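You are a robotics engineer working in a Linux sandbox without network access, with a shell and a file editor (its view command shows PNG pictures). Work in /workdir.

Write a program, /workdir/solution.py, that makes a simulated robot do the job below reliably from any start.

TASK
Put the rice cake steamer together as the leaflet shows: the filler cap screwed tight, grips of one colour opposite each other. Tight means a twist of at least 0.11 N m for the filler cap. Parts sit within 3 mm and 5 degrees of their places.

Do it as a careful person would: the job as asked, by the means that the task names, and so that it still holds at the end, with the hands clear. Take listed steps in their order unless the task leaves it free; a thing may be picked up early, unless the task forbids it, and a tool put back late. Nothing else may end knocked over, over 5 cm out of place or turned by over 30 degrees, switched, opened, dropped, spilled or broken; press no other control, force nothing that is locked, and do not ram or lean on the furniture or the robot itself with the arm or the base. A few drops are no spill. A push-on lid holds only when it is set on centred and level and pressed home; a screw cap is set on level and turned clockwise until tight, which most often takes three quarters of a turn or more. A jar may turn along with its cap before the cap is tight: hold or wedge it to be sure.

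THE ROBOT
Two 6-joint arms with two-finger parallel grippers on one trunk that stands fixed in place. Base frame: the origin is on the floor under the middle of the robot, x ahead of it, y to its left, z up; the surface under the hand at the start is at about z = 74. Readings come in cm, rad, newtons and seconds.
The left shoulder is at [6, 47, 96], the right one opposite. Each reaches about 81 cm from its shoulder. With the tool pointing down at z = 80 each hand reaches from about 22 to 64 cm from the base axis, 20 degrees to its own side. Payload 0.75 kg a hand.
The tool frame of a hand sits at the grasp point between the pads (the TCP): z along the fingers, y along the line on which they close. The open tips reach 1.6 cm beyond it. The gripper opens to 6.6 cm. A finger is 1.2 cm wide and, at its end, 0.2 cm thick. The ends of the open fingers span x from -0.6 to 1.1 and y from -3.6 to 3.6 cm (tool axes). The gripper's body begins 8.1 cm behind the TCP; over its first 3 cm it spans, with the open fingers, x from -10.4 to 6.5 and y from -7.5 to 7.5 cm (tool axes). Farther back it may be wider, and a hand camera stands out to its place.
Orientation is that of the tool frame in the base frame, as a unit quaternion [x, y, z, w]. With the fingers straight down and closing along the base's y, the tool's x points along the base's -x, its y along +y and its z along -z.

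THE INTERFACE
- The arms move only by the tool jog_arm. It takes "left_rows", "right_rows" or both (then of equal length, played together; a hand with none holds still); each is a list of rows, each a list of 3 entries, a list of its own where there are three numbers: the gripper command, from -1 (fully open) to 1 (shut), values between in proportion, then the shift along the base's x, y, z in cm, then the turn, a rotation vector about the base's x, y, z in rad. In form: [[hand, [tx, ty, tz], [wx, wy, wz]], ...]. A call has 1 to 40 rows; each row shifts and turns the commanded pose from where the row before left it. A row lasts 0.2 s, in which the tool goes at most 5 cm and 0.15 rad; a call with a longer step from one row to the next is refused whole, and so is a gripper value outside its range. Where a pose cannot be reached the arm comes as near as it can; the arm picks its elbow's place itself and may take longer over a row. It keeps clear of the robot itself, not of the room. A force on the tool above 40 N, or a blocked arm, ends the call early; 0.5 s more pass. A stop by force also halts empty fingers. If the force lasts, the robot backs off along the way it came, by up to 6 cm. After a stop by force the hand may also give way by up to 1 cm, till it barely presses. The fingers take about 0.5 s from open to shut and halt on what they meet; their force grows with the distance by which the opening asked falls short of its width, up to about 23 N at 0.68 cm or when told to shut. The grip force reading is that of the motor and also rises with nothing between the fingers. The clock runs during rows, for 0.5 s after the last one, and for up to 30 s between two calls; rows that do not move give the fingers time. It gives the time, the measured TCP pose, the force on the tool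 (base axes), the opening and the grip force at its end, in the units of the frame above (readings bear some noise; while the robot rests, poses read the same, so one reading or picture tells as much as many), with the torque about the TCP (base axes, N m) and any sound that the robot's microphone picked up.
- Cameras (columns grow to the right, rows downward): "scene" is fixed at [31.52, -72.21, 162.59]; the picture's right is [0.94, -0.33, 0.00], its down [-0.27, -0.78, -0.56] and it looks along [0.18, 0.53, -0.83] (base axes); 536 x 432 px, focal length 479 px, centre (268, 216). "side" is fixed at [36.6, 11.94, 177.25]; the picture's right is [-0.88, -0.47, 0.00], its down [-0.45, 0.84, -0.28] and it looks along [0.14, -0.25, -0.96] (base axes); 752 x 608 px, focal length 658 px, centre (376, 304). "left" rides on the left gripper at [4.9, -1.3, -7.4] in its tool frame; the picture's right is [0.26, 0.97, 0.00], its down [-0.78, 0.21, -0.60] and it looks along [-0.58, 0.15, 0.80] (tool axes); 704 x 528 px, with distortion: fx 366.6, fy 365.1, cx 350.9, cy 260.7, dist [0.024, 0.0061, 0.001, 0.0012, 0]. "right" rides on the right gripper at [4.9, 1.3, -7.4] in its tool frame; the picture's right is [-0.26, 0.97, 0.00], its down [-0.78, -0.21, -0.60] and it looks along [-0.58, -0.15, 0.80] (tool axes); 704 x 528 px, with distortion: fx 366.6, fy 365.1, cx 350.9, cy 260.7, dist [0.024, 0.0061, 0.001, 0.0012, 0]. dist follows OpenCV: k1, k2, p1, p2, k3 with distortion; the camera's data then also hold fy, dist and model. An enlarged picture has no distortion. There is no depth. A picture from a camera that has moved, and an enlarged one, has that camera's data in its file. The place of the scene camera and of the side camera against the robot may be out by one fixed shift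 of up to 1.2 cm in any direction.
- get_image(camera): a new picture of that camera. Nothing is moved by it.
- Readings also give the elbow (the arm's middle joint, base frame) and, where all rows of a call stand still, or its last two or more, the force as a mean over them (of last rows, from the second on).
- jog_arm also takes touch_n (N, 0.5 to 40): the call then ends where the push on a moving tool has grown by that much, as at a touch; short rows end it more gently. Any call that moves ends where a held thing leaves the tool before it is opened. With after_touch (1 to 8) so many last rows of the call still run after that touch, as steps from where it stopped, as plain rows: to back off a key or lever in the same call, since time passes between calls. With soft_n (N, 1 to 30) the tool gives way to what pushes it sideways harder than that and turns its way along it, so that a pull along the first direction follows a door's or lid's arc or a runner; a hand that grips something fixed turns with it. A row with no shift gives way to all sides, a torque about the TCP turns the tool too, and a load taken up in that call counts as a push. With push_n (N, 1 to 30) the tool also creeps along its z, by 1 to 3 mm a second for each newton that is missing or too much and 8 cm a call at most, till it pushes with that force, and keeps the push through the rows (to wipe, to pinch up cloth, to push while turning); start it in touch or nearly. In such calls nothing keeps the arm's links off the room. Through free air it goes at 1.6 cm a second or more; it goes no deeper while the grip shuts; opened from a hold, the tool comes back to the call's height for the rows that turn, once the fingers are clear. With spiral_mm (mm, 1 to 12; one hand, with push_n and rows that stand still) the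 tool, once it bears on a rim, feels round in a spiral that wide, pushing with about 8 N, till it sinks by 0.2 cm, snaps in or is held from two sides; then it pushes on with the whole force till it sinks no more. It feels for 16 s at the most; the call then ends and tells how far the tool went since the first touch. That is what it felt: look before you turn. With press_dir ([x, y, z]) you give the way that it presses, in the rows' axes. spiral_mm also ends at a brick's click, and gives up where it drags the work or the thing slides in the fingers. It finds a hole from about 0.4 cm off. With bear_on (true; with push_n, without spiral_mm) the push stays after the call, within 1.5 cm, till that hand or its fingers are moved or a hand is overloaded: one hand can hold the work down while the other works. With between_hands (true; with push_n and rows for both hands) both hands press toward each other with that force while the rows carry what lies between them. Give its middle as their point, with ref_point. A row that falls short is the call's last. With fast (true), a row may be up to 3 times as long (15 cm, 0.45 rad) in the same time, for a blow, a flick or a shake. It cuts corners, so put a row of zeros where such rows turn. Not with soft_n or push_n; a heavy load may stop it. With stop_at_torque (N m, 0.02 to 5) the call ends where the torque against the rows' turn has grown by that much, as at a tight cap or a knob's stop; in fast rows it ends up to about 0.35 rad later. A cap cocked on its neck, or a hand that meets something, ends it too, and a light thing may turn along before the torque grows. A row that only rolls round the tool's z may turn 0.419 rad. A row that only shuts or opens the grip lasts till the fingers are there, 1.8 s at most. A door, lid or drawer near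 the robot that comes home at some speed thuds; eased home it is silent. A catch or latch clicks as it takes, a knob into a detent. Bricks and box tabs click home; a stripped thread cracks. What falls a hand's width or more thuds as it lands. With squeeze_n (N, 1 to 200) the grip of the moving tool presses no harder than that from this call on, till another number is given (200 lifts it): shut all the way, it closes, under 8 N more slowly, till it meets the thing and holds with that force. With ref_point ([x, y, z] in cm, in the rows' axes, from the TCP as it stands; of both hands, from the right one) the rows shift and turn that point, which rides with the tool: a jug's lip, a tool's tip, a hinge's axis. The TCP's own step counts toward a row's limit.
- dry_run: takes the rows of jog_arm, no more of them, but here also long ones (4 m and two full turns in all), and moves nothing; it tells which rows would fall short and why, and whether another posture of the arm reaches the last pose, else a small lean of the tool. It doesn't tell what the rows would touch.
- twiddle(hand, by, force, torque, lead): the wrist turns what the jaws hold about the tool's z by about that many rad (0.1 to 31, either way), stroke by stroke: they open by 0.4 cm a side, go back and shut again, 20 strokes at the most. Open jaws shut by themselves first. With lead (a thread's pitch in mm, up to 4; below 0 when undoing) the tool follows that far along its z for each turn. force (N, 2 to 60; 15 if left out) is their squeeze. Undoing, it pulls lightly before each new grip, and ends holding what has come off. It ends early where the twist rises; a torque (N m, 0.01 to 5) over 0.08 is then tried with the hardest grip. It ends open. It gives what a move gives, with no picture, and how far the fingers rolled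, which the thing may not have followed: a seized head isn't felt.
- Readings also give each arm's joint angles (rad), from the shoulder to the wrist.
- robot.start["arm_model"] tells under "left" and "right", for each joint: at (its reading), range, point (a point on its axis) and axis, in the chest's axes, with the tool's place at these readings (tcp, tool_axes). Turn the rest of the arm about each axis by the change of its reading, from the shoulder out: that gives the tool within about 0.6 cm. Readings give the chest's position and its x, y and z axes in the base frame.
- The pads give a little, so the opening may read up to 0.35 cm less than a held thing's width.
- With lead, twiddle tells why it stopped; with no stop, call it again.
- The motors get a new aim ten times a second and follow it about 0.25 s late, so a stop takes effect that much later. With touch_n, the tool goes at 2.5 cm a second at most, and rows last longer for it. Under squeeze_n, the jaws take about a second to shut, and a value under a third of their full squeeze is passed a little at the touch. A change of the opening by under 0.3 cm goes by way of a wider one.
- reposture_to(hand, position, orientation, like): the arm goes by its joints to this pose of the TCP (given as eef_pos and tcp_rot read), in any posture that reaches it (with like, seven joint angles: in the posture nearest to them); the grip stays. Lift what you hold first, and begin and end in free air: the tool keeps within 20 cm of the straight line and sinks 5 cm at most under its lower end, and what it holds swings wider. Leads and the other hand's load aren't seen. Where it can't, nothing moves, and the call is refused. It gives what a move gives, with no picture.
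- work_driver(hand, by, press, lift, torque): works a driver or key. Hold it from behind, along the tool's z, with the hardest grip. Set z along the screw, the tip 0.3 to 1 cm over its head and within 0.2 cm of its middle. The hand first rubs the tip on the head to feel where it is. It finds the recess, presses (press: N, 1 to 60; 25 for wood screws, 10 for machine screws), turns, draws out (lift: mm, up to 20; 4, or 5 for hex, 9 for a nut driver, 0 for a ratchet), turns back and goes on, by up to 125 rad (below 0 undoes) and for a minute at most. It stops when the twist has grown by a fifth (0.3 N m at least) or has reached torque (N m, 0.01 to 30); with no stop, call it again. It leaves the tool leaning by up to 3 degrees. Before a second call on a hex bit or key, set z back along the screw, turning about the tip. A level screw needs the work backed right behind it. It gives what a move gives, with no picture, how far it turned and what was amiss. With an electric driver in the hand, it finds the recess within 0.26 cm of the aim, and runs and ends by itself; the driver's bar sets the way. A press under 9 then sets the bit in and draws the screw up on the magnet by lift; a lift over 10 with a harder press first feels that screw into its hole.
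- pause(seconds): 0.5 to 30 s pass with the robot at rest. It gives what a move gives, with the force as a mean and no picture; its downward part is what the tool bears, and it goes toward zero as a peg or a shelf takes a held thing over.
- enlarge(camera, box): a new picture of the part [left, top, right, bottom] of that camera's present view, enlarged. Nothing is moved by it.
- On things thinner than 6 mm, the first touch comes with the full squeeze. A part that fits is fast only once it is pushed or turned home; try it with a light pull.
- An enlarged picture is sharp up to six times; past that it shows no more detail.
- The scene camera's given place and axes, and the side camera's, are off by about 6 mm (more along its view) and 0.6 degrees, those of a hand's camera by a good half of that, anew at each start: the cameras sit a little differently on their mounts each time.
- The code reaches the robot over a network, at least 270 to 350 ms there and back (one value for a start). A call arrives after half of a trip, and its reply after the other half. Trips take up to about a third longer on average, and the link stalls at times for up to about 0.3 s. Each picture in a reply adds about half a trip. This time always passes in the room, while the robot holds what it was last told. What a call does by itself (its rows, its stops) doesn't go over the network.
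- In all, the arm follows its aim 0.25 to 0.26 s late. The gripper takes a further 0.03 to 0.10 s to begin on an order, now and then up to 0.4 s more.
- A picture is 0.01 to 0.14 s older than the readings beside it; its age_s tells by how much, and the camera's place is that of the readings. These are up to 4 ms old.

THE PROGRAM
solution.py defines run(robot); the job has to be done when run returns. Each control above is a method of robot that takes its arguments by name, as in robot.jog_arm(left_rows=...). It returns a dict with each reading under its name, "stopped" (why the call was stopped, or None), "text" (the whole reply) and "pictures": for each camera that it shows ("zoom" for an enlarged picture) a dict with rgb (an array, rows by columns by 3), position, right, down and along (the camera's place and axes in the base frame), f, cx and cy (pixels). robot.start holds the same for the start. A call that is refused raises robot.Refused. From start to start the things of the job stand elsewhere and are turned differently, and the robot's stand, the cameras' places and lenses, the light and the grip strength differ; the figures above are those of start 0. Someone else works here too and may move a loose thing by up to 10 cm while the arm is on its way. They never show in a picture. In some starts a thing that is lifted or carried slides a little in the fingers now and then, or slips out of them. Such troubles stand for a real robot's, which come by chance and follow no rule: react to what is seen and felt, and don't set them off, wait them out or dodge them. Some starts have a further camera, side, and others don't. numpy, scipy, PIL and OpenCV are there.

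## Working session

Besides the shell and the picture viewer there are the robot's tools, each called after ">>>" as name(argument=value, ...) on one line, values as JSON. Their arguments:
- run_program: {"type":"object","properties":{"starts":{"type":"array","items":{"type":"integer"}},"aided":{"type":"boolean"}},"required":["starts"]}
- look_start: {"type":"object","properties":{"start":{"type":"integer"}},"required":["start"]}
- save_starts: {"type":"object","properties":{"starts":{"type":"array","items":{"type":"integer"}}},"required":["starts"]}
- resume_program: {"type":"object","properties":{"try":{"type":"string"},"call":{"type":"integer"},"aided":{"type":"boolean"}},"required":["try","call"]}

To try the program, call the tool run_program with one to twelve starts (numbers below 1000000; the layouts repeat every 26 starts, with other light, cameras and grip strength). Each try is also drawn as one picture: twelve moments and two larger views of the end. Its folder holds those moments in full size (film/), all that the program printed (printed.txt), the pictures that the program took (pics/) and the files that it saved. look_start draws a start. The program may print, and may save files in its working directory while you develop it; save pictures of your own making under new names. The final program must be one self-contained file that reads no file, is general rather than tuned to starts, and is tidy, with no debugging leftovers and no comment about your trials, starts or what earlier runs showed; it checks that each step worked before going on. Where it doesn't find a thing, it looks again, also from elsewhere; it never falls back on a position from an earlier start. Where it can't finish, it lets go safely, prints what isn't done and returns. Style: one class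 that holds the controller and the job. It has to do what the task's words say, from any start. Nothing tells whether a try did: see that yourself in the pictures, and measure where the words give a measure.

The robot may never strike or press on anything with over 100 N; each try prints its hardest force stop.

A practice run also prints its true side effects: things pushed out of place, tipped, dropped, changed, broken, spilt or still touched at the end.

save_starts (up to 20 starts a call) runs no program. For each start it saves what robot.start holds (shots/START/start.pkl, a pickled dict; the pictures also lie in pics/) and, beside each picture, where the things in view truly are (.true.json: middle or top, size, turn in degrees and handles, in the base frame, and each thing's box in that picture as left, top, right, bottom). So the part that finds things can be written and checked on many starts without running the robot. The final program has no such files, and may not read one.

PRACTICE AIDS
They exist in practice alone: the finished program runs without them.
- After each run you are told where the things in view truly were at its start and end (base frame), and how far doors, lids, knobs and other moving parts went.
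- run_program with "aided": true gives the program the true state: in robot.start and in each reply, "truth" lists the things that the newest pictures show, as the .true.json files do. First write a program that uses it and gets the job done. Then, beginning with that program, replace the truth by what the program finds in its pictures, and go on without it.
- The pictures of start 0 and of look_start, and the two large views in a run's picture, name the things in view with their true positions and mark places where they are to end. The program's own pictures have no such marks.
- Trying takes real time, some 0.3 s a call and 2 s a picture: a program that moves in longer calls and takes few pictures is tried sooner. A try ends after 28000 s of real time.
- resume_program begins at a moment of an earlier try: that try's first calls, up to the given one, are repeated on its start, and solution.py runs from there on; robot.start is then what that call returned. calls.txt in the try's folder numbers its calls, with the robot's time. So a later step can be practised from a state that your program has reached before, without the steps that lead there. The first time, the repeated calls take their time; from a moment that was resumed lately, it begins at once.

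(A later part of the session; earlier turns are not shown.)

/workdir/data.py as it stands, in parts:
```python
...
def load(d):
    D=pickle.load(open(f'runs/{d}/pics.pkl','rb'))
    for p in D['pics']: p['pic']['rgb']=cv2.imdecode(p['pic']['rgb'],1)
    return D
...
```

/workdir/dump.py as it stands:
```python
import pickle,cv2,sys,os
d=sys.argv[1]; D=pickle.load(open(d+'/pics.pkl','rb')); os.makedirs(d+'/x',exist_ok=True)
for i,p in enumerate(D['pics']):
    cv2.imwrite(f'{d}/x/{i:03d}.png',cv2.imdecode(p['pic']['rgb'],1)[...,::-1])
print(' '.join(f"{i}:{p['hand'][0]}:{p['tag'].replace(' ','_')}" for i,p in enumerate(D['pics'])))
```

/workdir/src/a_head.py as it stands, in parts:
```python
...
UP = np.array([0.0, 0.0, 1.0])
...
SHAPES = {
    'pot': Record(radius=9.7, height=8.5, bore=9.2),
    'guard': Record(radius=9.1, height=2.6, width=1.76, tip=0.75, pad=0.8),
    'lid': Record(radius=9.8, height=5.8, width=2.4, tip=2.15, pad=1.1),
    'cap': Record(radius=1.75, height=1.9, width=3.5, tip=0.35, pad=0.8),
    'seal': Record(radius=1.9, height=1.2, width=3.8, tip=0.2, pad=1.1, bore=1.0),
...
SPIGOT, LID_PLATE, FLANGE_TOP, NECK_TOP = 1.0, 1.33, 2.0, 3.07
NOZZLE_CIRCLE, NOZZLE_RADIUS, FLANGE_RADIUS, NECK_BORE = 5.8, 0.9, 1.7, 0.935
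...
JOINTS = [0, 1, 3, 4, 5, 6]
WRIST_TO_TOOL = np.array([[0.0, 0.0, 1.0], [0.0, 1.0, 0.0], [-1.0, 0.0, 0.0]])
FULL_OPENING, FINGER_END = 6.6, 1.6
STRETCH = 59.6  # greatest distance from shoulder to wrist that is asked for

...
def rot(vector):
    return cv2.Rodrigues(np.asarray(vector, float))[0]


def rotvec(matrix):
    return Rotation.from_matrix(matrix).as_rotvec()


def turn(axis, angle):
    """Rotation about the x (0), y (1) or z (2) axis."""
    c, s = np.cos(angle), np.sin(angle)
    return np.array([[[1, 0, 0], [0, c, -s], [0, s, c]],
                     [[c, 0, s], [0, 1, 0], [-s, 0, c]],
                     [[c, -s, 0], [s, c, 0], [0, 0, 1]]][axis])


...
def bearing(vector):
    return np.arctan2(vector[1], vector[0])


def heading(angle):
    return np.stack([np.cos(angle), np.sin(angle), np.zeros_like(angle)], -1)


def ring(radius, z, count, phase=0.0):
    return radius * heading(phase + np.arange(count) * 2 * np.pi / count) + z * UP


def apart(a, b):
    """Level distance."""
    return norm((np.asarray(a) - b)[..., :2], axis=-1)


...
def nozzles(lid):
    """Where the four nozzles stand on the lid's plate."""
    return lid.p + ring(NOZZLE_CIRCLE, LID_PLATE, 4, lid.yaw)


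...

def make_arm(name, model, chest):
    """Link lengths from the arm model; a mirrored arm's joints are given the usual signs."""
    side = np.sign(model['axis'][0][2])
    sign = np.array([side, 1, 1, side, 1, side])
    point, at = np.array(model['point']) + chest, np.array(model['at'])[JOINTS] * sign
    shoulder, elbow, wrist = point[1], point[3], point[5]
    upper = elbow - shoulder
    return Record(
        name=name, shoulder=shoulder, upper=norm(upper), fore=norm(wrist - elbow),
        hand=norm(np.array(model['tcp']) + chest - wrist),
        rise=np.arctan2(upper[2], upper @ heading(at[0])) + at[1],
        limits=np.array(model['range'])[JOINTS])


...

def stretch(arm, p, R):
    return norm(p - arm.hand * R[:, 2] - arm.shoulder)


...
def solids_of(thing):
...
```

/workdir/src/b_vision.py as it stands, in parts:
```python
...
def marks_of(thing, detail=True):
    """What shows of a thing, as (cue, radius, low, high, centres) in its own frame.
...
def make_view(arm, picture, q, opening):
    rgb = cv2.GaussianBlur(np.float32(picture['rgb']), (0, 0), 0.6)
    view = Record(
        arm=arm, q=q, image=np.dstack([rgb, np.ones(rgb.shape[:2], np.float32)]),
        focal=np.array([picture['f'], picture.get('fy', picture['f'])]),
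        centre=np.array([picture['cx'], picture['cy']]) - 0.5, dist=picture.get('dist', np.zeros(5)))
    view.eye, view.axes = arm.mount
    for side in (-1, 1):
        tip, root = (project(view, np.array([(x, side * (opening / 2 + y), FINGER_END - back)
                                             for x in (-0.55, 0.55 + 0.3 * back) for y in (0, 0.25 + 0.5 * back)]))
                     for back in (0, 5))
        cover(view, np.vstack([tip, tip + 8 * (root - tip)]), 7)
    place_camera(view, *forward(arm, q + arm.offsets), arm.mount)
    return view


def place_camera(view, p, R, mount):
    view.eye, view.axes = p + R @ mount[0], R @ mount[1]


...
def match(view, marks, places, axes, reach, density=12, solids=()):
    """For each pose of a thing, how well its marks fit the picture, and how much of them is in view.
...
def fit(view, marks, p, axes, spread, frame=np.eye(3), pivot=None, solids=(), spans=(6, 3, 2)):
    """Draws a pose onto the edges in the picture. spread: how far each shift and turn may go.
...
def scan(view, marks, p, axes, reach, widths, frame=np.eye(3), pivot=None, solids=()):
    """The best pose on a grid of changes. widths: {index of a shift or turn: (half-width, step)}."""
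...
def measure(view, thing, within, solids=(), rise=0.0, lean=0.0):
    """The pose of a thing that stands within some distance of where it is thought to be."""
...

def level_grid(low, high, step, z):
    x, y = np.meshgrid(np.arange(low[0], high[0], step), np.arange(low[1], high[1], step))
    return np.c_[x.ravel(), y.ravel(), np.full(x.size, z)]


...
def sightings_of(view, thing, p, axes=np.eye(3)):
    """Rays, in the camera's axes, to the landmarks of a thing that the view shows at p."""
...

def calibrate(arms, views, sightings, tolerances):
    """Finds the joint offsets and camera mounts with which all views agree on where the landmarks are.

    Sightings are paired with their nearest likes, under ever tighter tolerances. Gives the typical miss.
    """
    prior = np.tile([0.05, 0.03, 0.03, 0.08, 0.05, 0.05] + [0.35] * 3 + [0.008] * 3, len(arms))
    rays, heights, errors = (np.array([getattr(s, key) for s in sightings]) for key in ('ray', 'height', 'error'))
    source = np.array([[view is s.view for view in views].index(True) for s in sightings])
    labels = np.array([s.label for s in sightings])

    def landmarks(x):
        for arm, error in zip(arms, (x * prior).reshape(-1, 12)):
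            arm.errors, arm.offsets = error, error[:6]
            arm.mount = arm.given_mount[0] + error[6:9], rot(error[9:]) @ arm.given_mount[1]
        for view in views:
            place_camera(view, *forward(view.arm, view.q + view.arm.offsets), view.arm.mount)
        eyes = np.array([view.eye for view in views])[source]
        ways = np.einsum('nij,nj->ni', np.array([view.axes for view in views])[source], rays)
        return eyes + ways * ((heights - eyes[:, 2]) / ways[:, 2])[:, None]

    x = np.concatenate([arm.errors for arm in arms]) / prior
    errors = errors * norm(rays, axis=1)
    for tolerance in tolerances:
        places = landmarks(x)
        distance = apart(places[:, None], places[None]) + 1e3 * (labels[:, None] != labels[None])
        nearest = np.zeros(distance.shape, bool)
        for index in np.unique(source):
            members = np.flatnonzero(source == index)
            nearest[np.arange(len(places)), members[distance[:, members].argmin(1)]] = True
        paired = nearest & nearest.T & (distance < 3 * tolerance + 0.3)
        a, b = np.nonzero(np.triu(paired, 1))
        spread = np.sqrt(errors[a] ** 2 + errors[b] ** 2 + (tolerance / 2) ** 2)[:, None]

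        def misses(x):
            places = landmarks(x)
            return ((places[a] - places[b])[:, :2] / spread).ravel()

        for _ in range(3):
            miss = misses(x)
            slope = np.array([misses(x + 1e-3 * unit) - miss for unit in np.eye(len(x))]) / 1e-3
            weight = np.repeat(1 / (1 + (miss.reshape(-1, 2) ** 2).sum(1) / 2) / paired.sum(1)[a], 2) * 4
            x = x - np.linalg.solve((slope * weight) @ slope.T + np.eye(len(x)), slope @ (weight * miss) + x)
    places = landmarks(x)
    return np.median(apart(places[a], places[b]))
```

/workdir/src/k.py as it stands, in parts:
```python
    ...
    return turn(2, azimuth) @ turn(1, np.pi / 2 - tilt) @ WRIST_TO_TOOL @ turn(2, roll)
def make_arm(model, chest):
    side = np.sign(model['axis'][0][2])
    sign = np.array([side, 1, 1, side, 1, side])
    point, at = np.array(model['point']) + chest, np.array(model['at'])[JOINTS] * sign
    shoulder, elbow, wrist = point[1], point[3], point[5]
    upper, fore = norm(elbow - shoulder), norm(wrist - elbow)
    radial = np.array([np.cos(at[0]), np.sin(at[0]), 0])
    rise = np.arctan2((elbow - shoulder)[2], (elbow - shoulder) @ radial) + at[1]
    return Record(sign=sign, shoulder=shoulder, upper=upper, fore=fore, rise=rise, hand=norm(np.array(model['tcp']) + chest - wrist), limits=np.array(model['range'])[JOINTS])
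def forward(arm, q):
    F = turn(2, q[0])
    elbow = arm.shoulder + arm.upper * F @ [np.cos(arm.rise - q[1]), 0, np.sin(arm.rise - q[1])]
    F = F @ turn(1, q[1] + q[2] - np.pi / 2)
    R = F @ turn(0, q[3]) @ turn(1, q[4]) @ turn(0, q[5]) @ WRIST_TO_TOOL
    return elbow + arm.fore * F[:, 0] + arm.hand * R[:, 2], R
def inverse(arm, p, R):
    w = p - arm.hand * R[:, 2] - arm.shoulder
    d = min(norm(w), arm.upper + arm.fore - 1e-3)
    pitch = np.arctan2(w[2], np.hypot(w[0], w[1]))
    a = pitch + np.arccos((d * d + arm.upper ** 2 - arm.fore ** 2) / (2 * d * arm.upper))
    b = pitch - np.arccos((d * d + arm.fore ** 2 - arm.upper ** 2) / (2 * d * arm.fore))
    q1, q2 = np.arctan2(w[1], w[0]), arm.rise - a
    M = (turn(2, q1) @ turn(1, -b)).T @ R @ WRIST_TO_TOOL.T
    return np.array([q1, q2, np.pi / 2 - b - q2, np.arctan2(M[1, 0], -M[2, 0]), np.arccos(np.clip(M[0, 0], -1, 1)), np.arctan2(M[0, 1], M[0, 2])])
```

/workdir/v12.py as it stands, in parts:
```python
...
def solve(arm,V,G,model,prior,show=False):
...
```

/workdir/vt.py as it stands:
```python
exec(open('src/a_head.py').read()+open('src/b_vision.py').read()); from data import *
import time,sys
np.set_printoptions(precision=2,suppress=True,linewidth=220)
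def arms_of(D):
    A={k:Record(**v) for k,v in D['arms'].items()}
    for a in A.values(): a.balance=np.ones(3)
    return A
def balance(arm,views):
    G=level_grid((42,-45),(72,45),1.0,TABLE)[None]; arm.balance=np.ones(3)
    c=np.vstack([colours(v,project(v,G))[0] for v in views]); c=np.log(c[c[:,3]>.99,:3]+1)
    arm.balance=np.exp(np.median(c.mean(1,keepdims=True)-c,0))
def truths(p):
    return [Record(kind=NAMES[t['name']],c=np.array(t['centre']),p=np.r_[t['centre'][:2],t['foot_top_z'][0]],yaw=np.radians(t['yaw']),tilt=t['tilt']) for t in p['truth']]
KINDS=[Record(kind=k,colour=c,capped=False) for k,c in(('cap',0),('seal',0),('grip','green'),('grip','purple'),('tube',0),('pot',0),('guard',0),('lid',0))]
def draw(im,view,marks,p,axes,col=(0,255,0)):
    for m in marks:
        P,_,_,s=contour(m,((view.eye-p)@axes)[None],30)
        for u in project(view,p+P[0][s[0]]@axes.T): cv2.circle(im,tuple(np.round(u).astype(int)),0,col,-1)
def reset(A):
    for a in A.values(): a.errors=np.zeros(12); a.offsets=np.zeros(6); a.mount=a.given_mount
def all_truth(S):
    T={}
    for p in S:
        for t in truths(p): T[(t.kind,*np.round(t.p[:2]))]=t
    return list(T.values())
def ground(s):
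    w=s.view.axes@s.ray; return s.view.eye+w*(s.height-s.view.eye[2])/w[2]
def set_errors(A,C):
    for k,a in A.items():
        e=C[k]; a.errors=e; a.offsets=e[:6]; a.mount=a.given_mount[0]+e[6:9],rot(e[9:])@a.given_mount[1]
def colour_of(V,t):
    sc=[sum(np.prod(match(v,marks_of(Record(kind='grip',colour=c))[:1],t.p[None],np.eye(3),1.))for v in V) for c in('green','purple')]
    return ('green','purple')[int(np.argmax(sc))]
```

```bash
cd /workdir; python - <<'E'
s=open('src/a_head.py').read()
a=s.index('def make_arm'); b=s.index('def stretch(')
s=s[:a]+'''def make_arm(model, chest):
    """Link lengths from the arm model; a mirrored arm's joints are given the usual signs."""
    side = np.sign(model['axis'][0][2])
    sign = np.array([side, 1, 1, side, 1, side])
    point, at = np.array(model['point']) + chest, np.array(model['at'])[JOINTS] * sign
    shoulder, elbow, wrist = point[1], point[3], point[5]
    upper = elbow - shoulder
    return Record(
        shoulder=shoulder, lean=np.eye(3), offsets=np.zeros(6), upper=norm(upper), fore=norm(wrist - elbow),
        hand=norm(np.array(model['tcp']) + chest - wrist),
        rise=np.arctan2(upper[2], upper @ heading(at[0])) + at[1])


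def set_errors(arm, errors):
    """Sets how the real arm differs from the ideal one: joint zeros, its base's pose, its camera's mount."""
    arm.errors, arm.offsets = errors, errors[:6]
    arm.shoulder, arm.lean = arm.ideal.shoulder + errors[6:9], rot([*errors[9:11], 0])
    arm.mount = arm.ideal.mount[0] + errors[11:14], rot(errors[14:]) @ arm.ideal.mount[1]


def elbow_of(arm, q):
    q = q + arm.offsets
    rise = arm.rise - q[1]
    return arm.shoulder + arm.upper * arm.lean @ (np.cos(rise) * heading(q[0]) + np.sin(rise) * UP)


def forward(arm, q):
    elbow, q = elbow_of(arm, q), q + arm.offsets
    fore = arm.lean @ turn(2, q[0]) @ turn(1, q[1] + q[2] - np.pi / 2)
    R = fore @ turn(0, q[3]) @ turn(1, q[4]) @ turn(0, q[5]) @ WRIST_TO_TOOL
    return elbow + arm.fore * fore[:, 0] + arm.hand * R[:, 2], R


def inverse(arm, p, R):
    """Joint angles with the elbow up; a wrist out of reach is drawn in."""
    w = (p - arm.hand * R[:, 2] - arm.shoulder) @ arm.lean
    d = min(norm(w), arm.upper + arm.fore - 0.02)
    pitch = np.arctan2(w[2], np.hypot(w[0], w[1]))
    upper = pitch + np.arccos((d * d + arm.upper ** 2 - arm.fore ** 2) / (2 * d * arm.upper))
    fore = pitch - np.arccos((d * d + arm.fore ** 2 - arm.upper ** 2) / (2 * d * arm.fore))
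    M = (arm.lean @ turn(2, bearing(w)) @ turn(1, -fore)).T @ R @ WRIST_TO_TOOL.T
    return np.array([bearing(w), arm.rise - upper, np.pi / 2 - fore - arm.rise + upper,
                     np.arctan2(M[1, 0], -M[2, 0]), np.arccos(np.clip(M[0, 0], -1, 1)),
                     np.arctan2(M[0, 1], M[0, 2])]) - arm.offsets


'''+s[b:]
s=s.replace('''STRETCH = 59.6''','''ERROR_SPREAD = np.array([0.03, 0.012, 0.012, 0.08, 0.04, 0.05, 0.7, 0.4, 0.35, 0.005, 0.007] + [0.25] * 3 + [0.005] * 3)
STRETCH = 59.6''')
s=s.replace("return lid.p + ring(NOZZLE_CIRCLE, LID_PLATE, 4, lid.yaw)","return lid.p + ring(NOZZLE_CIRCLE, LID_PLATE, 4) @ lid.axes.T")
open('src/a_head.py','w').write(s)
s=open('src/b_vision.py').read()
s=s.replace('''    place_camera(view, *forward(arm, q + arm.offsets), arm.mount)
    return view


def place_camera(view, p, R, mount):
    view.eye, view.axes = p + R @ mount[0], R @ mount[1]
''','''    place_camera(view)
    return view


def place_camera(view):
    view.p, view.R = forward(view.arm, view.q)
    view.eye, view.axes = view.p + view.R @ view.arm.mount[0], view.R @ view.arm.mount[1]
''')
a=s.index('def calibrate')
s=s[:a]+'''def calibrate(arms, views, sightings, tolerances):
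    """Finds the arms' errors with which all views agree on where the landmarks are.

    Sightings are paired with their nearest likes, under ever tighter tolerances; the tool
    is taken to be within some millimetres of where it reads. Gives the typical miss.
    """
    rays, heights, errors = (np.array([getattr(s, key) for s in sightings]) for key in ('ray', 'height', 'error'))
    source = np.array([[view is s.view for view in views].index(True) for s in sightings])
    labels, errors = np.array([s.label for s in sightings]), errors * norm(rays, axis=1)
    read = np.array([forward(view.arm.ideal, view.q)[0] for view in views])

    def landmarks(x):
        for arm, part in zip(arms, x.reshape(len(arms), -1)):
            set_errors(arm, part * ERROR_SPREAD)
        for view in views:
            place_camera(view)
        eyes = np.array([view.eye for view in views])[source]
        ways = np.einsum('nij,nj->ni', np.array([view.axes for view in views])[source], rays)
        return eyes + ways * ((heights - eyes[:, 2]) / ways[:, 2])[:, None]

    def misses(x):
        places = landmarks(x)
        return np.r_[((places[a] - places[b])[:, :2] / spread).ravel(), np.ravel([view.p for view in views] - read)]

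    x = np.concatenate([arm.errors / ERROR_SPREAD for arm in arms])
    for tolerance in tolerances:
        places = landmarks(x)
        distance = apart(places[:, None], places[None]) + 1e3 * (labels[:, None] != labels[None])
        nearest = np.zeros(distance.shape, bool)
        for index in np.unique(source):
            members = np.flatnonzero(source == index)
            nearest[np.arange(len(places)), members[distance[:, members].argmin(1)]] = True
        paired = nearest & nearest.T & (distance < 3 * tolerance + 0.3)
        a, b = np.nonzero(np.triu(paired, 1))
        spread = np.sqrt(errors[a] ** 2 + errors[b] ** 2 + (tolerance / 2) ** 2)[:, None]
        for _ in range(3):
            miss = misses(x)
            slope = np.array([misses(x + 1e-3 * unit) - miss for unit in np.eye(len(x))]) / 1e-3
            trust = 4 / paired.sum(1)[a] / (1 + (miss[:2 * len(a)].reshape(-1, 2) ** 2).sum(1) / 2)
            weight = np.r_[np.repeat(trust, 2), np.full(read.size, 30 / len(views))]
            x = x - np.linalg.solve((slope * weight) @ slope.T + np.eye(len(x)), slope @ (weight * miss) + x)
    places = landmarks(x)
    return np.median(apart(places[a], places[b])) if len(a) else np.inf
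'''
open('src/b_vision.py','w').write(s)
s=open('vt.py').read()
a=s.index('def arms_of'); b=s.index('def balance')
s=s[:a]+'''def arms_of(D):
    A={}
    for k,v in D['arms'].items():
        if 'ideal' in v: A[k]=Record(**v); continue
        g=dict(shoulder=v['shoulder'],lean=np.eye(3),offsets=np.zeros(6),upper=v['upper'],fore=v['fore'],hand=v['hand'],rise=v['rise'])
        A[k]=Record(name=k,ideal=Record(mount=v['given_mount'],**g),balance=np.ones(3),**g); set_errors(A[k],np.zeros(17))
    return A
'''+s[b:]
a=s.index('def reset'); b=s.index('def all_truth'); s=s[:a]+s[b:]
a=s.index('def set_errors'); b=s.index('def colour_of'); s=s[:a]+'''def set_all(A,C):
    for k,a in A.items(): set_errors(a,C[k])
'''+s[b:]
s=s.replace("yaw=np.radians(t['yaw']),tilt","axes=turn(2,np.radians(t['yaw']+45*(t['name']=='steamer lid'))),capped=False,colour=None,tilt")
s+='''def anchored(A,V,G):
    def res(x):
        set_all(A,dict(zip(A,x.reshape(len(A),17)*ERROR_SPREAD)))
        for v in V: place_camera(v)
        return np.r_[np.concatenate([(ground(s)-s.true)[:2]/(s.error*norm(s.ray)+.02) for s in G]),x]
    r=optimize.least_squares(res,np.concatenate([a.errors/ERROR_SPREAD for a in A.values()]),loss='soft_l1',f_scale=1.,max_nfev=12); res(r.x)
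'''
open('vt.py','w').write(s)
E
cat > v9.py <<'E'
exec(open('vt.py').read())
import pickle
C2={};C3={}
for d in SUR:
    D=load(d); A=arms_of(D); S=D['pics']
    V=[make_view(A[p['hand']],p['pic'],p['q'],6.6) for p in S]; T,M=pickle.load(open(f'tmp/meas_{d}.pkl','rb')); G=[]
    for i,kind,colour,p,score,seen in pickle.load(open(f'tmp/det_{d}.pkl','rb')):
        if kind in('guard','lid','pot') or seen<.8 or score<(.72 if kind=='seal' else .55): continue
        G+=sightings_of([v for v,p in zip(V,S) if p['tag']=='survey'][i],Record(kind=kind,colour=colour),p)
    err=lambda:np.array([min(apart(t.p,ground(s)) for t in T if s.label.startswith(t.kind)) for s in G])
    calibrate(list(A.values()),V,[s for s in G if s.label[:3] in('cap','gri')],(6,4,3,2)); m=calibrate(list(A.values()),V,G,(2,1,.5,.3,.2))
    print(d[-2:],'coarse %.2f'%m,np.percentile(err(),[50,90]),end=' '); G=[]
    for i,j,m,pc,ac in M:
        if m.share<.65 or m.seen<.7 or m.score<.4: continue
        v=V[i]; p=v.eye+v.axes@pc; ax=v.axes@ac
        g=sightings_of(v,T[j],p,ax); tr=np.array([s.ray@v.axes.T+v.eye for s in sightings_of(v,T[j],T[j].p,T[j].axes)])
        for s in g: s.true=tr[apart(tr-T[j].p,s.ray@v.axes.T+v.eye-p).argmin()]; s.j=j
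        G+=g
    m=calibrate(list(A.values()),V,G,(.5,.3,.15,.08)); e=np.array([ground(s)-s.true for s in G])
    print('miss %.3f'%m,np.percentile(norm(e,axis=1),[50,90]),e.mean(0)[:2],end=' ')
    C2[d]={k:a.errors for k,a in A.items()}; E0=np.array([v.eye for v in V]); P0=np.array([v.p for v in V])
    anchored(A,V,G); C3[d]={k:a.errors for k,a in A.items()}; e=np.array([ground(s)-s.true for s in G])
    dz=(E0-[v.eye for v in V])[:,2]; dp=(P0-[v.p for v in V])[:,2]; r=np.array([v.arm.name=='right' for v in V]); rd=np.array([v.p-forward(v.arm.ideal,v.q)[0] for v in V])
    print('anch',np.percentile(norm(e,axis=1),[50,90]),'dz R',np.percentile(dz[r],[0,100]),'L',np.percentile(dz[~r],[0,100]),'tcp',dp[r].mean().round(2),dp[~r].mean().round(2),'true-read',rd[r].mean(0),rd[r].std(0))
pickle.dump(C2,open('tmp/cal2.pkl','wb')); pickle.dump(C3,open('tmp/cal3.pkl','wb'))
E
time python v9.py
```

```text
26 coarse 0.16 [0.37 0.52] miss 0.074 [0.44 0.5 ] [-0.11 -0.4 ] anch [0.07 0.17] dz R [-0.01  0.04] L [-0.05  0.01] tcp 0.03 -0.0 true-read [ 0.24  0.24 -0.01] [0.23 0.38 0.15]
27 coarse 0.18 [0.22 0.35] miss 0.064 [0.13 0.21] [ 0.06 -0.01] anch [0.05 0.11] dz R [-0.05  0.01] L [-0.15 -0.09] tcp -0.03 0.02 true-read [-0.11  0.19  0.24] [0.19 0.41 0.15]
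28 coarse 0.17 [0.24 0.38] miss 0.054 [0.19 0.31] [0.02 0.16] anch [0.05 0.11] dz R [0.   0.06] L [-0.12 -0.01] tcp 0.0 -0.01 true-read [ 0.04 -0.06  0.14] [0.33 0.36 0.16]
30 coarse 0.19 [0.17 0.31] miss 0.052 [0.24 0.37] [ 0.25 -0.03] anch [0.05 0.12] dz R [-0.02  0.1 ] L [-0.07  0.02] tcp -0.06 0.01 true-read [-0.2   0.2   0.38] [0.26 0.26 0.1 ]
31 coarse 0.17 [0.26 0.6 ] miss 0.059 [0.23 0.32] [-0.21 -0.09] anch [0.05 0.11] dz R [-0.02  0.01] L [-0.08 -0.06] tcp 0.02 -0.02 true-read [0.09 0.05 0.08] [0.09 0.06 0.03]
33 coarse 0.18 [0.27 0.41] miss 0.069 [0.24 0.4 ] [-0.15  0.16] anch [0.06 0.13] dz R [-0.05 -0.  ] L [-0.12  0.05] tcp 0.01 -0.04 true-read [-0.08 -0.34  0.09] [0.1  0.41 0.2 ]
34 coarse 0.19 [0.25 0.35] miss 0.068 [0.2 0.3] [-0.08  0.13] anch [0.06 0.14] dz R [-0.14 -0.02] L [-0.06 -0.02] tcp -0.08 0.08 true-read [-0.14  0.15  0.22] [0.11 0.1  0.15]
36 coarse 0.20 [0.2  0.33] miss 0.056 [0.28 0.33] [-0.15 -0.22] anch [0.04 0.12] dz R [-0.    0.04] L [-0.03  0.01] tcp 0.03 0.01 true-read [0.23 0.22 0.08] [0.18 0.31 0.11]
37 coarse 0.18 [0.16 0.32] miss 0.076 [0.32 0.47] [-0.02 -0.25] anch [0.06 0.13] dz R [-0.06  0.08] L [0.05 0.11] tcp -0.06 0.02 true-read [0.42 0.05 0.29] [0.41 0.46 0.24]
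38 coarse 0.21 [0.22 0.38] miss 0.051 [0.09 0.19] [-0.05 -0.02] anch [0.05 0.14] dz R [-0.07  0.11] L [0.03 0.11] tcp 0.07 0.03 true-read [-0.03  0.2   0.07] [0.11 0.4  0.18]
real	0m29.249s
user	0m40.688s
sys	0m0.815s
```

```bash
cd /workdir; python dump.py 009_start9 | tr '\n' ';' | cut -c1-4000; cat mont.py
```

```text
import sys
from PIL import Image, ImageDraw
def mont(files,out,cols=3,w=None,label=True):
    ims=[Image.open(f).convert('RGB') for f in files]
    if w is None: w=ims[0].size[0]
    ims=[i.resize((w,int(i.size[1]*w/i.size[0])),Image.LANCZOS) for i in ims]
    h=max(i.size[1] for i in ims)
    rows=(len(ims)+cols-1)//cols
    M=Image.new('RGB',(w*cols,h*rows))
    for k,i in enumerate(ims):
        if label: ImageDraw.Draw(i).text((3,3),'/'.join(files[k].split('/')[-3:]),fill=(255,255,0))
        M.paste(i,((k%cols)*w,(k//cols)*h))
    M.save(out)
if __name__=='__main__':
    mont(sys.argv[4:],sys.argv[1],int(sys.argv[2]),int(sys.argv[3]))Traceback (most recent call last):
  File "/workdir/dump.py", line 2, in <module>
    d=sys.argv[1]; D=pickle.load(open(d+'/pics.pkl','rb')); os.makedirs(d+'/x',exist_ok=True)
                                 ~~~~^^^^^^^^^^^^^^^^^^^^
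FileNotFoundError: [Errno 2] No such file or directory: '009_start9/pics.pkl'
```

```bash
cd /workdir; python dump.py runs/009_start9 | tr '\n' ';' | cut -c1-5000
```

```text
0:r:cal 1:r:cal 2:r:cal 3:r:cal 4:r:cal 5:r:cal 6:l:cal 7:l:cal 8:l:cal 9:l:cal 10:l:cal 11:l:cal 12:r:locate_guard 13:r:hold_guard 14:r:hold_guard 15:r:hold_guard 16:r:entered_guard 17:r:down_guard 18:r:released_guard 19:r:locate_guard 20:r:locate_pot 21:r:locate_pot 22:r:locate_guard 23:l:locate_lid 24:l:hold_lid 25:l:hold_lid 26:l:locate_lid 27:r:locate_lid 28:r:hold_lid 29:r:hold_lid 30:r:hold_lid 31:r:entered_lid 32:r:released_lid 33:r:locate_lid 34:r:locate_cap 35:r:hold_cap 36:r:hold_cap 37:r:hold_cap 38:r:entered_cap 39:r:released_cap 40:r:locate_cap 41:r:locate_lid 42:r:locate_seal 43:r:hold_seal 44:r:hold_seal 45:r:hold_seal 46:r:entered_seal 47:r:down_seal 48:r:released_seal 49:r:locate_seal 50:r:locate_lid 51:r:locate_seal 52:r:hold_seal 53:r:hold_seal 54:r:hold_seal 55:r:entered_seal 56:r:down_seal 57:r:released_seal 58:r:locate_seal 59:r:locate_lid 60:r:locate_seal 61:r:hold_seal 62:r:hold_seal 63:r:hold_seal 64:r:entered_seal 65:r:down_seal 66:r:released_seal 67:r:locate_seal 68:r:locate_lid 69:l:locate_seal 70:l:hold_seal 71:l:hold_seal 72:l:locate_seal 73:r:locate_seal 74:r:hold_seal 75:r:hold_seal 76:r:hold_seal 77:r:entered_seal 78:r:down_seal 79:r:released_seal 80:r:locate_seal 81:r:locate_lid 82:r:locate_tube 83:r:hold_tube 84:r:hold_tube 85:r:hold_tube 86:r:entered_tube 87:r:down_tube 88:r:released_tube 89:r:locate_tube 90:r:locate_lid 91:r:locate_tube 92:r:hold_tube 93:r:hold_tube 94:r:hold_tube 95:r:entered_tube 96:r:down_tube 97:r:released_tube 98:r:locate_tube 99:r:locate_lid 100:r:locate_tube 101:r:hold_tube 102:r:hold_tube 103:r:hold_tube 104:r:entered_tube 105:r:down_tube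 106:r:released_tube 107:r:locate_tube 108:r:locate_lid 109:r:locate_tube 110:r:hold_tube 111:r:hold_tube 112:r:hold_tube 113:r:entered_tube 114:r:down_tube 115:r:released_tube 116:r:locate_tube 117:r:locate_lid 118:l:locate_grip 119:l:hold_grip 120:l:hold_grip 121:l:locate_grip 122:r:locate_grip 123:r:hold_grip 124:r:hold_grip 125:r:hold_grip 126:r:entered_grip 127:r:down_grip 128:r:released_grip 129:r:locate_grip 130:r:locate_lid 131:l:locate_grip 132:l:hold_grip 133:l:hold_grip 134:l:locate_grip 135:r:locate_grip 136:r:hold_grip 137:r:hold_grip 138:r:hold_grip 139:r:entered_grip 140:r:down_grip 141:r:released_grip 142:r:locate_grip 143:r:locate_lid 144:l:locate_grip 145:l:hold_grip 146:l:hold_grip 147:l:locate_grip 148:r:locate_grip 149:r:hold_grip 150:r:hold_grip 151:r:hold_grip 152:r:entered_grip 153:r:down_grip 154:r:released_grip 155:r:locate_grip 156:r:locate_lid 157:l:locate_grip 158:l:hold_grip 159:l:hold_grip 160:l:locate_grip 161:r:locate_grip 162:r:hold_grip 163:r:hold_grip 164:r:hold_grip 165:r:entered_grip 166:r:down_grip 167:r:released_grip 168:r:locate_grip 169:r:locate_lid;
```

```bash
cd /workdir; cat > v15.py <<'E'
exec(open('vt.py').read())
import pickle
D=load('009_start9'); A=arms_of(D); S=D['pics']
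V=[make_view(A[p['hand']],p['pic'],p['q'],p['opening']) for p in S]
for a in A.values(): balance(a,[v for v,p in zip(V,S) if v.arm is a and not p['hold']])
for k,a in A.items():
    o=D['arms'][k]; set_errors(a,np.r_[o['offsets'],np.zeros(5),o['mount'][0]-o['given_mount'][0],rotvec(o['mount'][1]@o['given_mount'][1].T)])
for v in V: place_camera(v)
G=[];U=[]
for v,p in zip(V,S):
    if p['hold'] or not p['tag'].startswith(('cal','locate')): continue
    T=truths(p); n=len(G)
    for t in T:
        if t.tilt>0 or abs(t.p[2]-74-1.2*(t.kind=='tube'))>.05: continue
        if t.kind=='grip': t.colour=colour_of([v],t)
        sol=[s for u in T if u is not t for s in solids_of(u)[:2]]
        if apart(t.p,v.eye)>45 or match(v,marks_of(t,False),t.p[None],t.axes,.3,12,sol)[1][0]<.6: continue
        m=measure(v,t,1.5,sol,.5)
        if m.share<.65 or m.seen<.7 or m.score<.4: continue
        g=sightings_of(v,t,m.p,m.axes); tr=np.array([s.ray@v.axes.T+v.eye for s in sightings_of(v,t,t.p,t.axes)])
        for s in g: s.true=tr[apart(tr-t.p,s.ray@v.axes.T+v.eye-m.p).argmin()]
        G+=g
    if len(G)>n: U.append(v)
print(len(G),len(U)); anchored(A,U,G); e=np.array([ground(s)-s.true for s in G]); print(np.percentile(norm(e,axis=1),[50,90]))
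pickle.dump({k:a.errors for k,a in A.items()},open('tmp/cal9.pkl','wb'))
for a in A.values(): print(a.errors*1e3)
E
python v15.py; cd runs/009_start9/x; python /workdir/mont.py /workdir/tmp/m1.png 4 470 013.png 015.png 028.png 030.png 037.png 045.png 054.png 076.png 085.png 094.png 125.png 138.png
```

```text
114 31
[0.05 0.09]
[  -7.91   -6.96   15.71   20.95    1.88    1.66  374.29  -70.82  384.54   -1.86    3.73 -223.75   -0.47  681.68    1.25   -1.62    0.11]
[  -9.99    5.05    4.76   33.29    2.81  -12.2   228.69 -223.51  261.66    6.28   -1.53  219.81  -74.21 -726.74    6.62   -1.08    0.11]
```

View /workdir/tmp/m1.png

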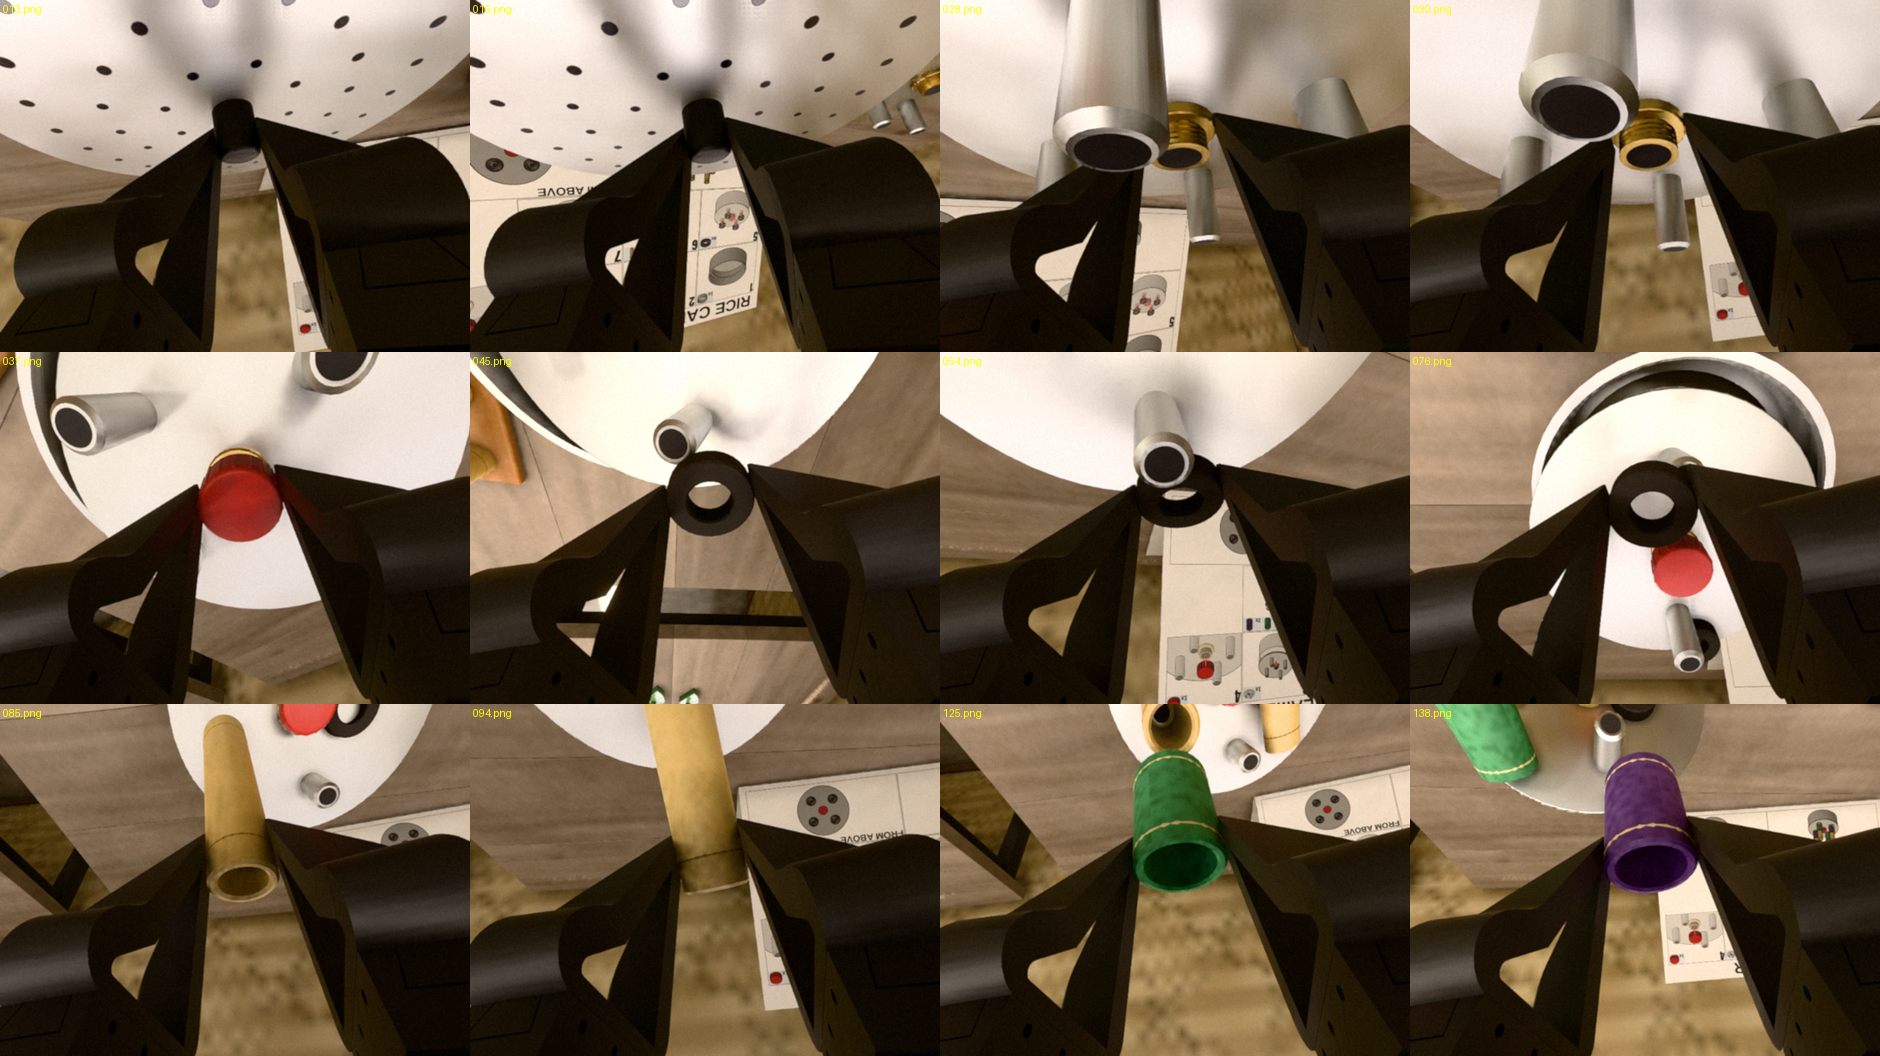

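```bash
cd /workdir; sed -i 's/+ \[0.25\] \* 3 + \[0.005\] \* 3)/+ [0.3, 0.25, 0.4] + [0.005] * 3)/' src/a_head.py; python - <<'E'
s=open('src/b_vision.py').read()
s=s.replace('''def level_grid(''','''def measure_held(view, thing, hold):
    """The pose of a part between the fingers, where it can slide and pivot about the line of the pads."""
    p, axes = view.p + view.R @ hold.foot, view.R @ hold.axes
    about = dict(frame=view.R, pivot=view.p + SHAPES[thing.kind].pad * view.R[:, 2])
    marks = marks_of(thing)
    found = scan(view, marks, p, axes, 0.2, {0: (0.8, 0.16), 2: (0.8, 0.2), 4: (0.16, 0.04)}, **about)
    pose = fit(view, marks, found.p, found.axes, [0.3, 0.1, 0.3, 0.01, 0.05, 0.02], spans=(10, 5, 3), **about)
    pose.score, pose.seen = found.score, found.seen
    return pose


def level_grid(''')
open('src/b_vision.py','w').write(s)
E
cat > v16.py <<'E'
exec(open('vt.py').read())
import pickle
D=load('009_start9'); A=arms_of(D); S=D['pics']; set_all(A,pickle.load(open('tmp/cal9.pkl','rb')))
V=[make_view(A[p['hand']],p['pic'],p['q'],p['opening']) for p in S]
for a in A.values(): balance(a,[v for v,p in zip(V,S) if v.arm is a and not p['hold']])
ims={}
for i,(v,p) in enumerate(zip(V,S)):
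    if not p['tag'].startswith('hold'): continue
    h=p['hold']; f=v.p+v.R@h['foot']; T=[t for t in truths(p) if t.kind==h['kind']]
    if not T: print(i,'no truth'); continue
    t=min(T,key=lambda t:norm(t.p-f)); up=v.R@h['axis']
    if t.kind=='grip': t.colour=colour_of([v],t)
    ax=rot(np.cross(UP,up))@t.axes; t0=time.time()
    m=measure_held(v,t,Record(foot=h['foot'],axes=v.R.T@ax)); c=m.p+m.axes[:,2]*SHAPES[t.kind].height/2
    print(i,p['hand'][0],t.kind,'tooltilt %.0f'%np.degrees(np.arccos(-v.R[2,2])),'sc %.2f seen %.2f share %.2f n %d'%(m.score,m.seen,m.share,m.count),'err(tool)',v.R.T@(c-t.c),'tilt %.1f true %.1f'%(np.degrees(np.arccos(m.axes[2,2])),t.tilt),'y %.2f'%(v.R.T@(c-v.p))[1],'%.2fs'%(time.time()-t0))
    im=p['pic']['rgb'].copy(); im[v.image[...,3]<1]//=2; draw(im,v,marks_of(t),m.p,m.axes,(0,255,255)); ims[i]=im
cv2.imwrite('tmp/m1.png',np.vstack([np.hstack([ims[j][:400,100:600] for j in r]) for r in((13,28,30,37),(45,54,76,85),(94,125,138,103))])[...,::-1])
E
python v16.py
```

```text
13 r guard tooltilt 36 sc 0.91 seen 0.46 share 0.85 n 306 err(tool) [ 0.07 -0.01 -0.09] tilt 0.7 true 0.0 y 0.02 0.12s
14 r guard tooltilt 36 sc 0.83 seen 0.44 share 0.81 n 294 err(tool) [-0.02  0.04 -0.03] tilt 0.2 true 0.0 y 0.03 0.08s
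15 r guard tooltilt 36 sc 0.47 seen 0.44 share 0.82 n 296 err(tool) [-0.11 -0.03 -0.03] tilt 0.1 true 0.0 y 0.03 0.08s
24 l lid tooltilt 28 sc 0.65 seen 0.44 share 0.56 n 50 err(tool) [ 0.05 -0.03 -0.12] tilt 0.6 true 0.0 y 0.02 0.03s
25 l lid tooltilt 29 sc 0.67 seen 0.42 share 0.43 n 38 err(tool) [ 0.06 -0.02 -0.41] tilt 0.9 true 0.0 y -0.01 0.03s
28 r lid tooltilt 27 sc 0.63 seen 0.43 share 0.53 n 47 err(tool) [-0.18 -0.02  0.24] tilt 3.7 true 4.0 y -0.06 0.03s
29 r lid tooltilt 28 sc 0.66 seen 0.42 share 0.37 n 32 err(tool) [-0.17  0.   -0.06] tilt 0.3 true 4.0 y -0.06 0.03s
30 r lid tooltilt 28 sc 0.66 seen 0.53 share 0.57 n 69 err(tool) [-0.21 -0.02  0.15] tilt 5.1 true 5.0 y -0.09 0.03s
35 r cap tooltilt 1 sc 0.99 seen 0.63 share 0.88 n 30 err(tool) [-0.02 -0.1   0.12] tilt 8.8 true 1.0 y -0.02 0.01s
36 r cap tooltilt 1 sc 1.00 seen 0.53 share 0.79 n 23 err(tool) [-0.27 -0.02  0.31] tilt 3.3 true 1.0 y -0.00 0.01s
37 r cap tooltilt 1 sc 1.00 seen 0.63 share 0.84 n 27 err(tool) [-0.16 -0.03  0.34] tilt 6.9 true 4.0 y 0.02 0.01s
43 r seal tooltilt 0 sc 1.00 seen 0.83 share 0.86 n 44 err(tool) [-0.18 -0.04  0.19] tilt 3.2 true 0.0 y -0.00 0.02s
44 r seal tooltilt 0 sc 1.00 seen 0.83 share 0.92 n 48 err(tool) [-0.22  0.03  0.37] tilt 3.2 true 0.0 y -0.02 0.02s
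45 r seal tooltilt 2 sc 1.00 seen 0.83 share 0.84 n 43 err(tool) [-0.26 -0.05  0.29] tilt 3.6 true 2.0 y -0.01 0.02s
52 r seal tooltilt 20 sc 1.00 seen 0.85 share 0.80 n 37 err(tool) [-0.21 -0.06  0.54] tilt 2.9 true 0.0 y -0.03 0.02s
53 r seal tooltilt 21 sc 1.00 seen 0.81 share 0.76 n 35 err(tool) [-0.25 -0.1   0.5 ] tilt 3.8 true 1.0 y -0.05 0.02s
54 r seal tooltilt 21 sc 0.90 seen 0.82 share 0.50 n 23 err(tool) [-0.26 -0.07  0.44] tilt 4.1 true 2.0 y -0.05 0.02s
61 r seal tooltilt 20 sc 1.00 seen 0.78 share 0.82 n 37 err(tool) [-0.32 -0.06  0.49] tilt 3.3 true 1.0 y -0.04 0.02s
62 r seal tooltilt 19 sc 0.97 seen 0.85 share 0.71 n 32 err(tool) [-0.29 -0.    0.47] tilt 2.3 true 4.0 y -0.04 0.02s
63 r seal tooltilt 20 sc 1.00 seen 0.90 share 0.76 n 35 err(tool) [-0.43 -0.08  0.58] tilt 1.1 true 3.0 y -0.04 0.02s
70 l seal tooltilt 35 sc 0.59 seen 0.64 share 0.22 n 9 err(tool) [ 0.95 -1.82 -7.71] tilt 9.1 true 0.0 y -0.53 0.02s
71 l seal tooltilt 37 sc 0.30 seen 0.38 share 0.00 n 0 err(tool) [15.92 14.67 -7.6 ] tilt 6.3 true 5.0 y -0.43 0.01s
74 r seal tooltilt 1 sc 0.96 seen 0.78 share 0.84 n 43 err(tool) [-0.19 -0.03  0.29] tilt 4.9 true 2.0 y 0.01 0.02s
75 r seal tooltilt 1 sc 0.98 seen 0.83 share 0.88 n 45 err(tool) [-0.19 -0.07  0.19] tilt 4.8 true 3.0 y 0.01 0.02s
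76 r seal tooltilt 1 sc 0.98 seen 0.83 share 0.80 n 41 err(tool) [-0.17  0.01  0.16] tilt 5.1 true 3.0 y 0.02 0.02s
83 r tube tooltilt 10 sc 0.78 seen 0.65 share 0.79 n 84 err(tool) [0.03 0.02 0.08] tilt 0.7 true 0.0 y 0.02 0.02s
84 r tube tooltilt 10 sc 0.81 seen 0.68 share 0.83 n 91 err(tool) [-0.08 -0.1   0.2 ] tilt 7.2 true 7.0 y -0.05 0.02s
85 r tube tooltilt 12 sc 0.85 seen 0.65 share 0.87 n 97 err(tool) [-0.05 -0.06  0.16] tilt 5.3 true 5.0 y -0.04 0.02s
92 r tube tooltilt 20 sc 0.72 seen 0.63 share 0.67 n 69 err(tool) [0.03 0.03 0.1 ] tilt 0.6 true 0.0 y 0.04 0.02s
93 r tube tooltilt 20 sc 0.46 seen 0.52 share 0.38 n 30 err(tool) [0.12 0.01 0.09] tilt 9.7 true 26.0 y -0.02 0.02s
94 r tube tooltilt 20 sc 0.55 seen 0.52 share 0.39 n 20 err(tool) [-0.53  0.05 -1.19] tilt 6.3 true 34.0 y 0.00 0.02s
101 r tube tooltilt 0 sc 0.80 seen 0.61 share 0.74 n 76 err(tool) [-0.03  0.02  0.12] tilt 0.7 true 1.0 y 0.06 0.02s
102 r tube tooltilt 1 sc 0.75 seen 0.63 share 0.91 n 92 err(tool) [-0.07 -0.11  0.12] tilt 1.2 true 1.0 y 0.06 0.02s
103 r tube tooltilt 0 sc 0.71 seen 0.56 share 0.81 n 82 err(tool) [-0.06 -0.    0.05] tilt 0.7 true 1.0 y 0.05 0.02s
110 r tube tooltilt 1 sc 0.81 seen 0.67 share 0.79 n 81 err(tool) [-0.04  0.01  0.06] tilt 0.7 true 1.0 y 0.04 0.02s
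111 r tube tooltilt 0 sc 0.73 seen 0.60 share 0.59 n 60 err(tool) [-0.47  0.    0.29] tilt 2.8 true 1.0 y 0.07 0.02s
112 r tube tooltilt 0 sc 0.67 seen 0.60 share 0.31 n 29 err(tool) [-0.25 -0.03 -0.64] tilt 5.3 true 1.0 y 0.01 0.02s
119 l grip tooltilt 33 sc 0.97 seen 0.70 share 0.60 n 53 err(tool) [ 0.05  0.06 -0.08] tilt 0.2 true 0.0 y 0.00 0.02s
120 l grip tooltilt 33 sc 1.00 seen 0.65 share 0.47 n 41 err(tool) [-0.11  0.09  0.08] tilt 1.5 true 0.0 y 0.01 0.02s
123 r grip tooltilt 19 sc 0.99 seen 0.72 share 0.88 n 74 err(tool) [0.05 0.   0.08] tilt 0.6 true 0.0 y 0.02 0.02s
124 r grip tooltilt 20 sc 0.96 seen 0.72 share 0.46 n 38 err(tool) [-0.34 -0.16  0.12] tilt 4.6 true 0.0 y -0.07 0.02s
125 r grip tooltilt 20 sc 0.98 seen 0.68 share 0.86 n 72 err(tool) [-0.14  0.01  0.16] tilt 1.2 true 0.0 y 0.02 0.02s
132 l grip tooltilt 37 sc 0.60 seen 0.68 share 0.37 n 30 err(tool) [ 0.71  0.02 -0.67] tilt 13.7 true 4.0 y 0.05 0.02s
133 l grip tooltilt 36 sc 0.60 seen 0.74 share 0.39 n 34 err(tool) [ 0.26 -0.05 -0.09] tilt 11.3 true 1.0 y 0.02 0.02s
136 r grip tooltilt 20 sc 0.98 seen 0.66 share 0.51 n 42 err(tool) [-0.28 -0.12  0.4 ] tilt 2.5 true 0.0 y -0.05 0.02s
137 r grip tooltilt 20 sc 0.98 seen 0.72 share 0.58 n 48 err(tool) [-0.4  -0.11  0.45] tilt 2.4 true 0.0 y -0.06 0.02s
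138 r grip tooltilt 20 sc 0.99 seen 0.75 share 0.56 n 47 err(tool) [-0.4  -0.12  0.45] tilt 2.6 true 0.0 y -0.07 0.02s
145 l grip tooltilt 36 sc 1.00 seen 0.74 share 0.58 n 52 err(tool) [ 0.06 -0.08 -0.04] tilt 1.3 true 1.0 y 0.02 0.02s
146 l grip tooltilt 36 sc 1.00 seen 0.70 share 0.49 n 45 err(tool) [-0.25 -0.02  0.07] tilt 3.6 true 1.0 y 0.01 0.02s
149 r grip tooltilt 20 sc 0.17 seen 0.31 share 0.00 n 0 err(tool) [ 3.17 -1.94 -7.37] tilt 6.8 true 0.0 y -0.04 0.01s
150 r grip tooltilt 19 sc 0.00 seen 0.20 share 0.00 n 0 err(tool) [ -5.18   8.3  -10.06] tilt 8.8 true 101.0 y -0.04 0.01s
151 r grip tooltilt 19 sc 0.17 seen 0.51 share 0.00 n 0 err(tool) [-1.07  8.52 -7.22] tilt 6.4 true 101.0 y -0.04 0.01s
158 l grip tooltilt 33 sc 0.57 seen 0.66 share 0.38 n 32 err(tool) [ 0.72 -0.14 -0.7 ] tilt 10.6 true 0.0 y -0.01 0.02s
159 l grip tooltilt 37 sc 0.70 seen 0.74 share 0.43 n 36 err(tool) [ 0.39 -0.16 -0.45] tilt 2.5 true 4.0 y -0.19 0.02s
162 r grip tooltilt 20 sc 0.94 seen 0.66 share 0.85 n 70 err(tool) [ 0.   -0.01  0.05] tilt 0.6 true 0.0 y 0.00 0.02s
163 r grip tooltilt 20 sc 0.98 seen 0.73 share 0.49 n 40 err(tool) [-0.54 -0.14  0.31] tilt 3.0 true 0.0 y -0.06 0.02s
164 r grip tooltilt 19 sc 1.00 seen 0.75 share 0.59 n 48 err(tool) [-0.46 -0.04  0.47] tilt 2.7 true 0.0 y -0.05 0.02s
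```

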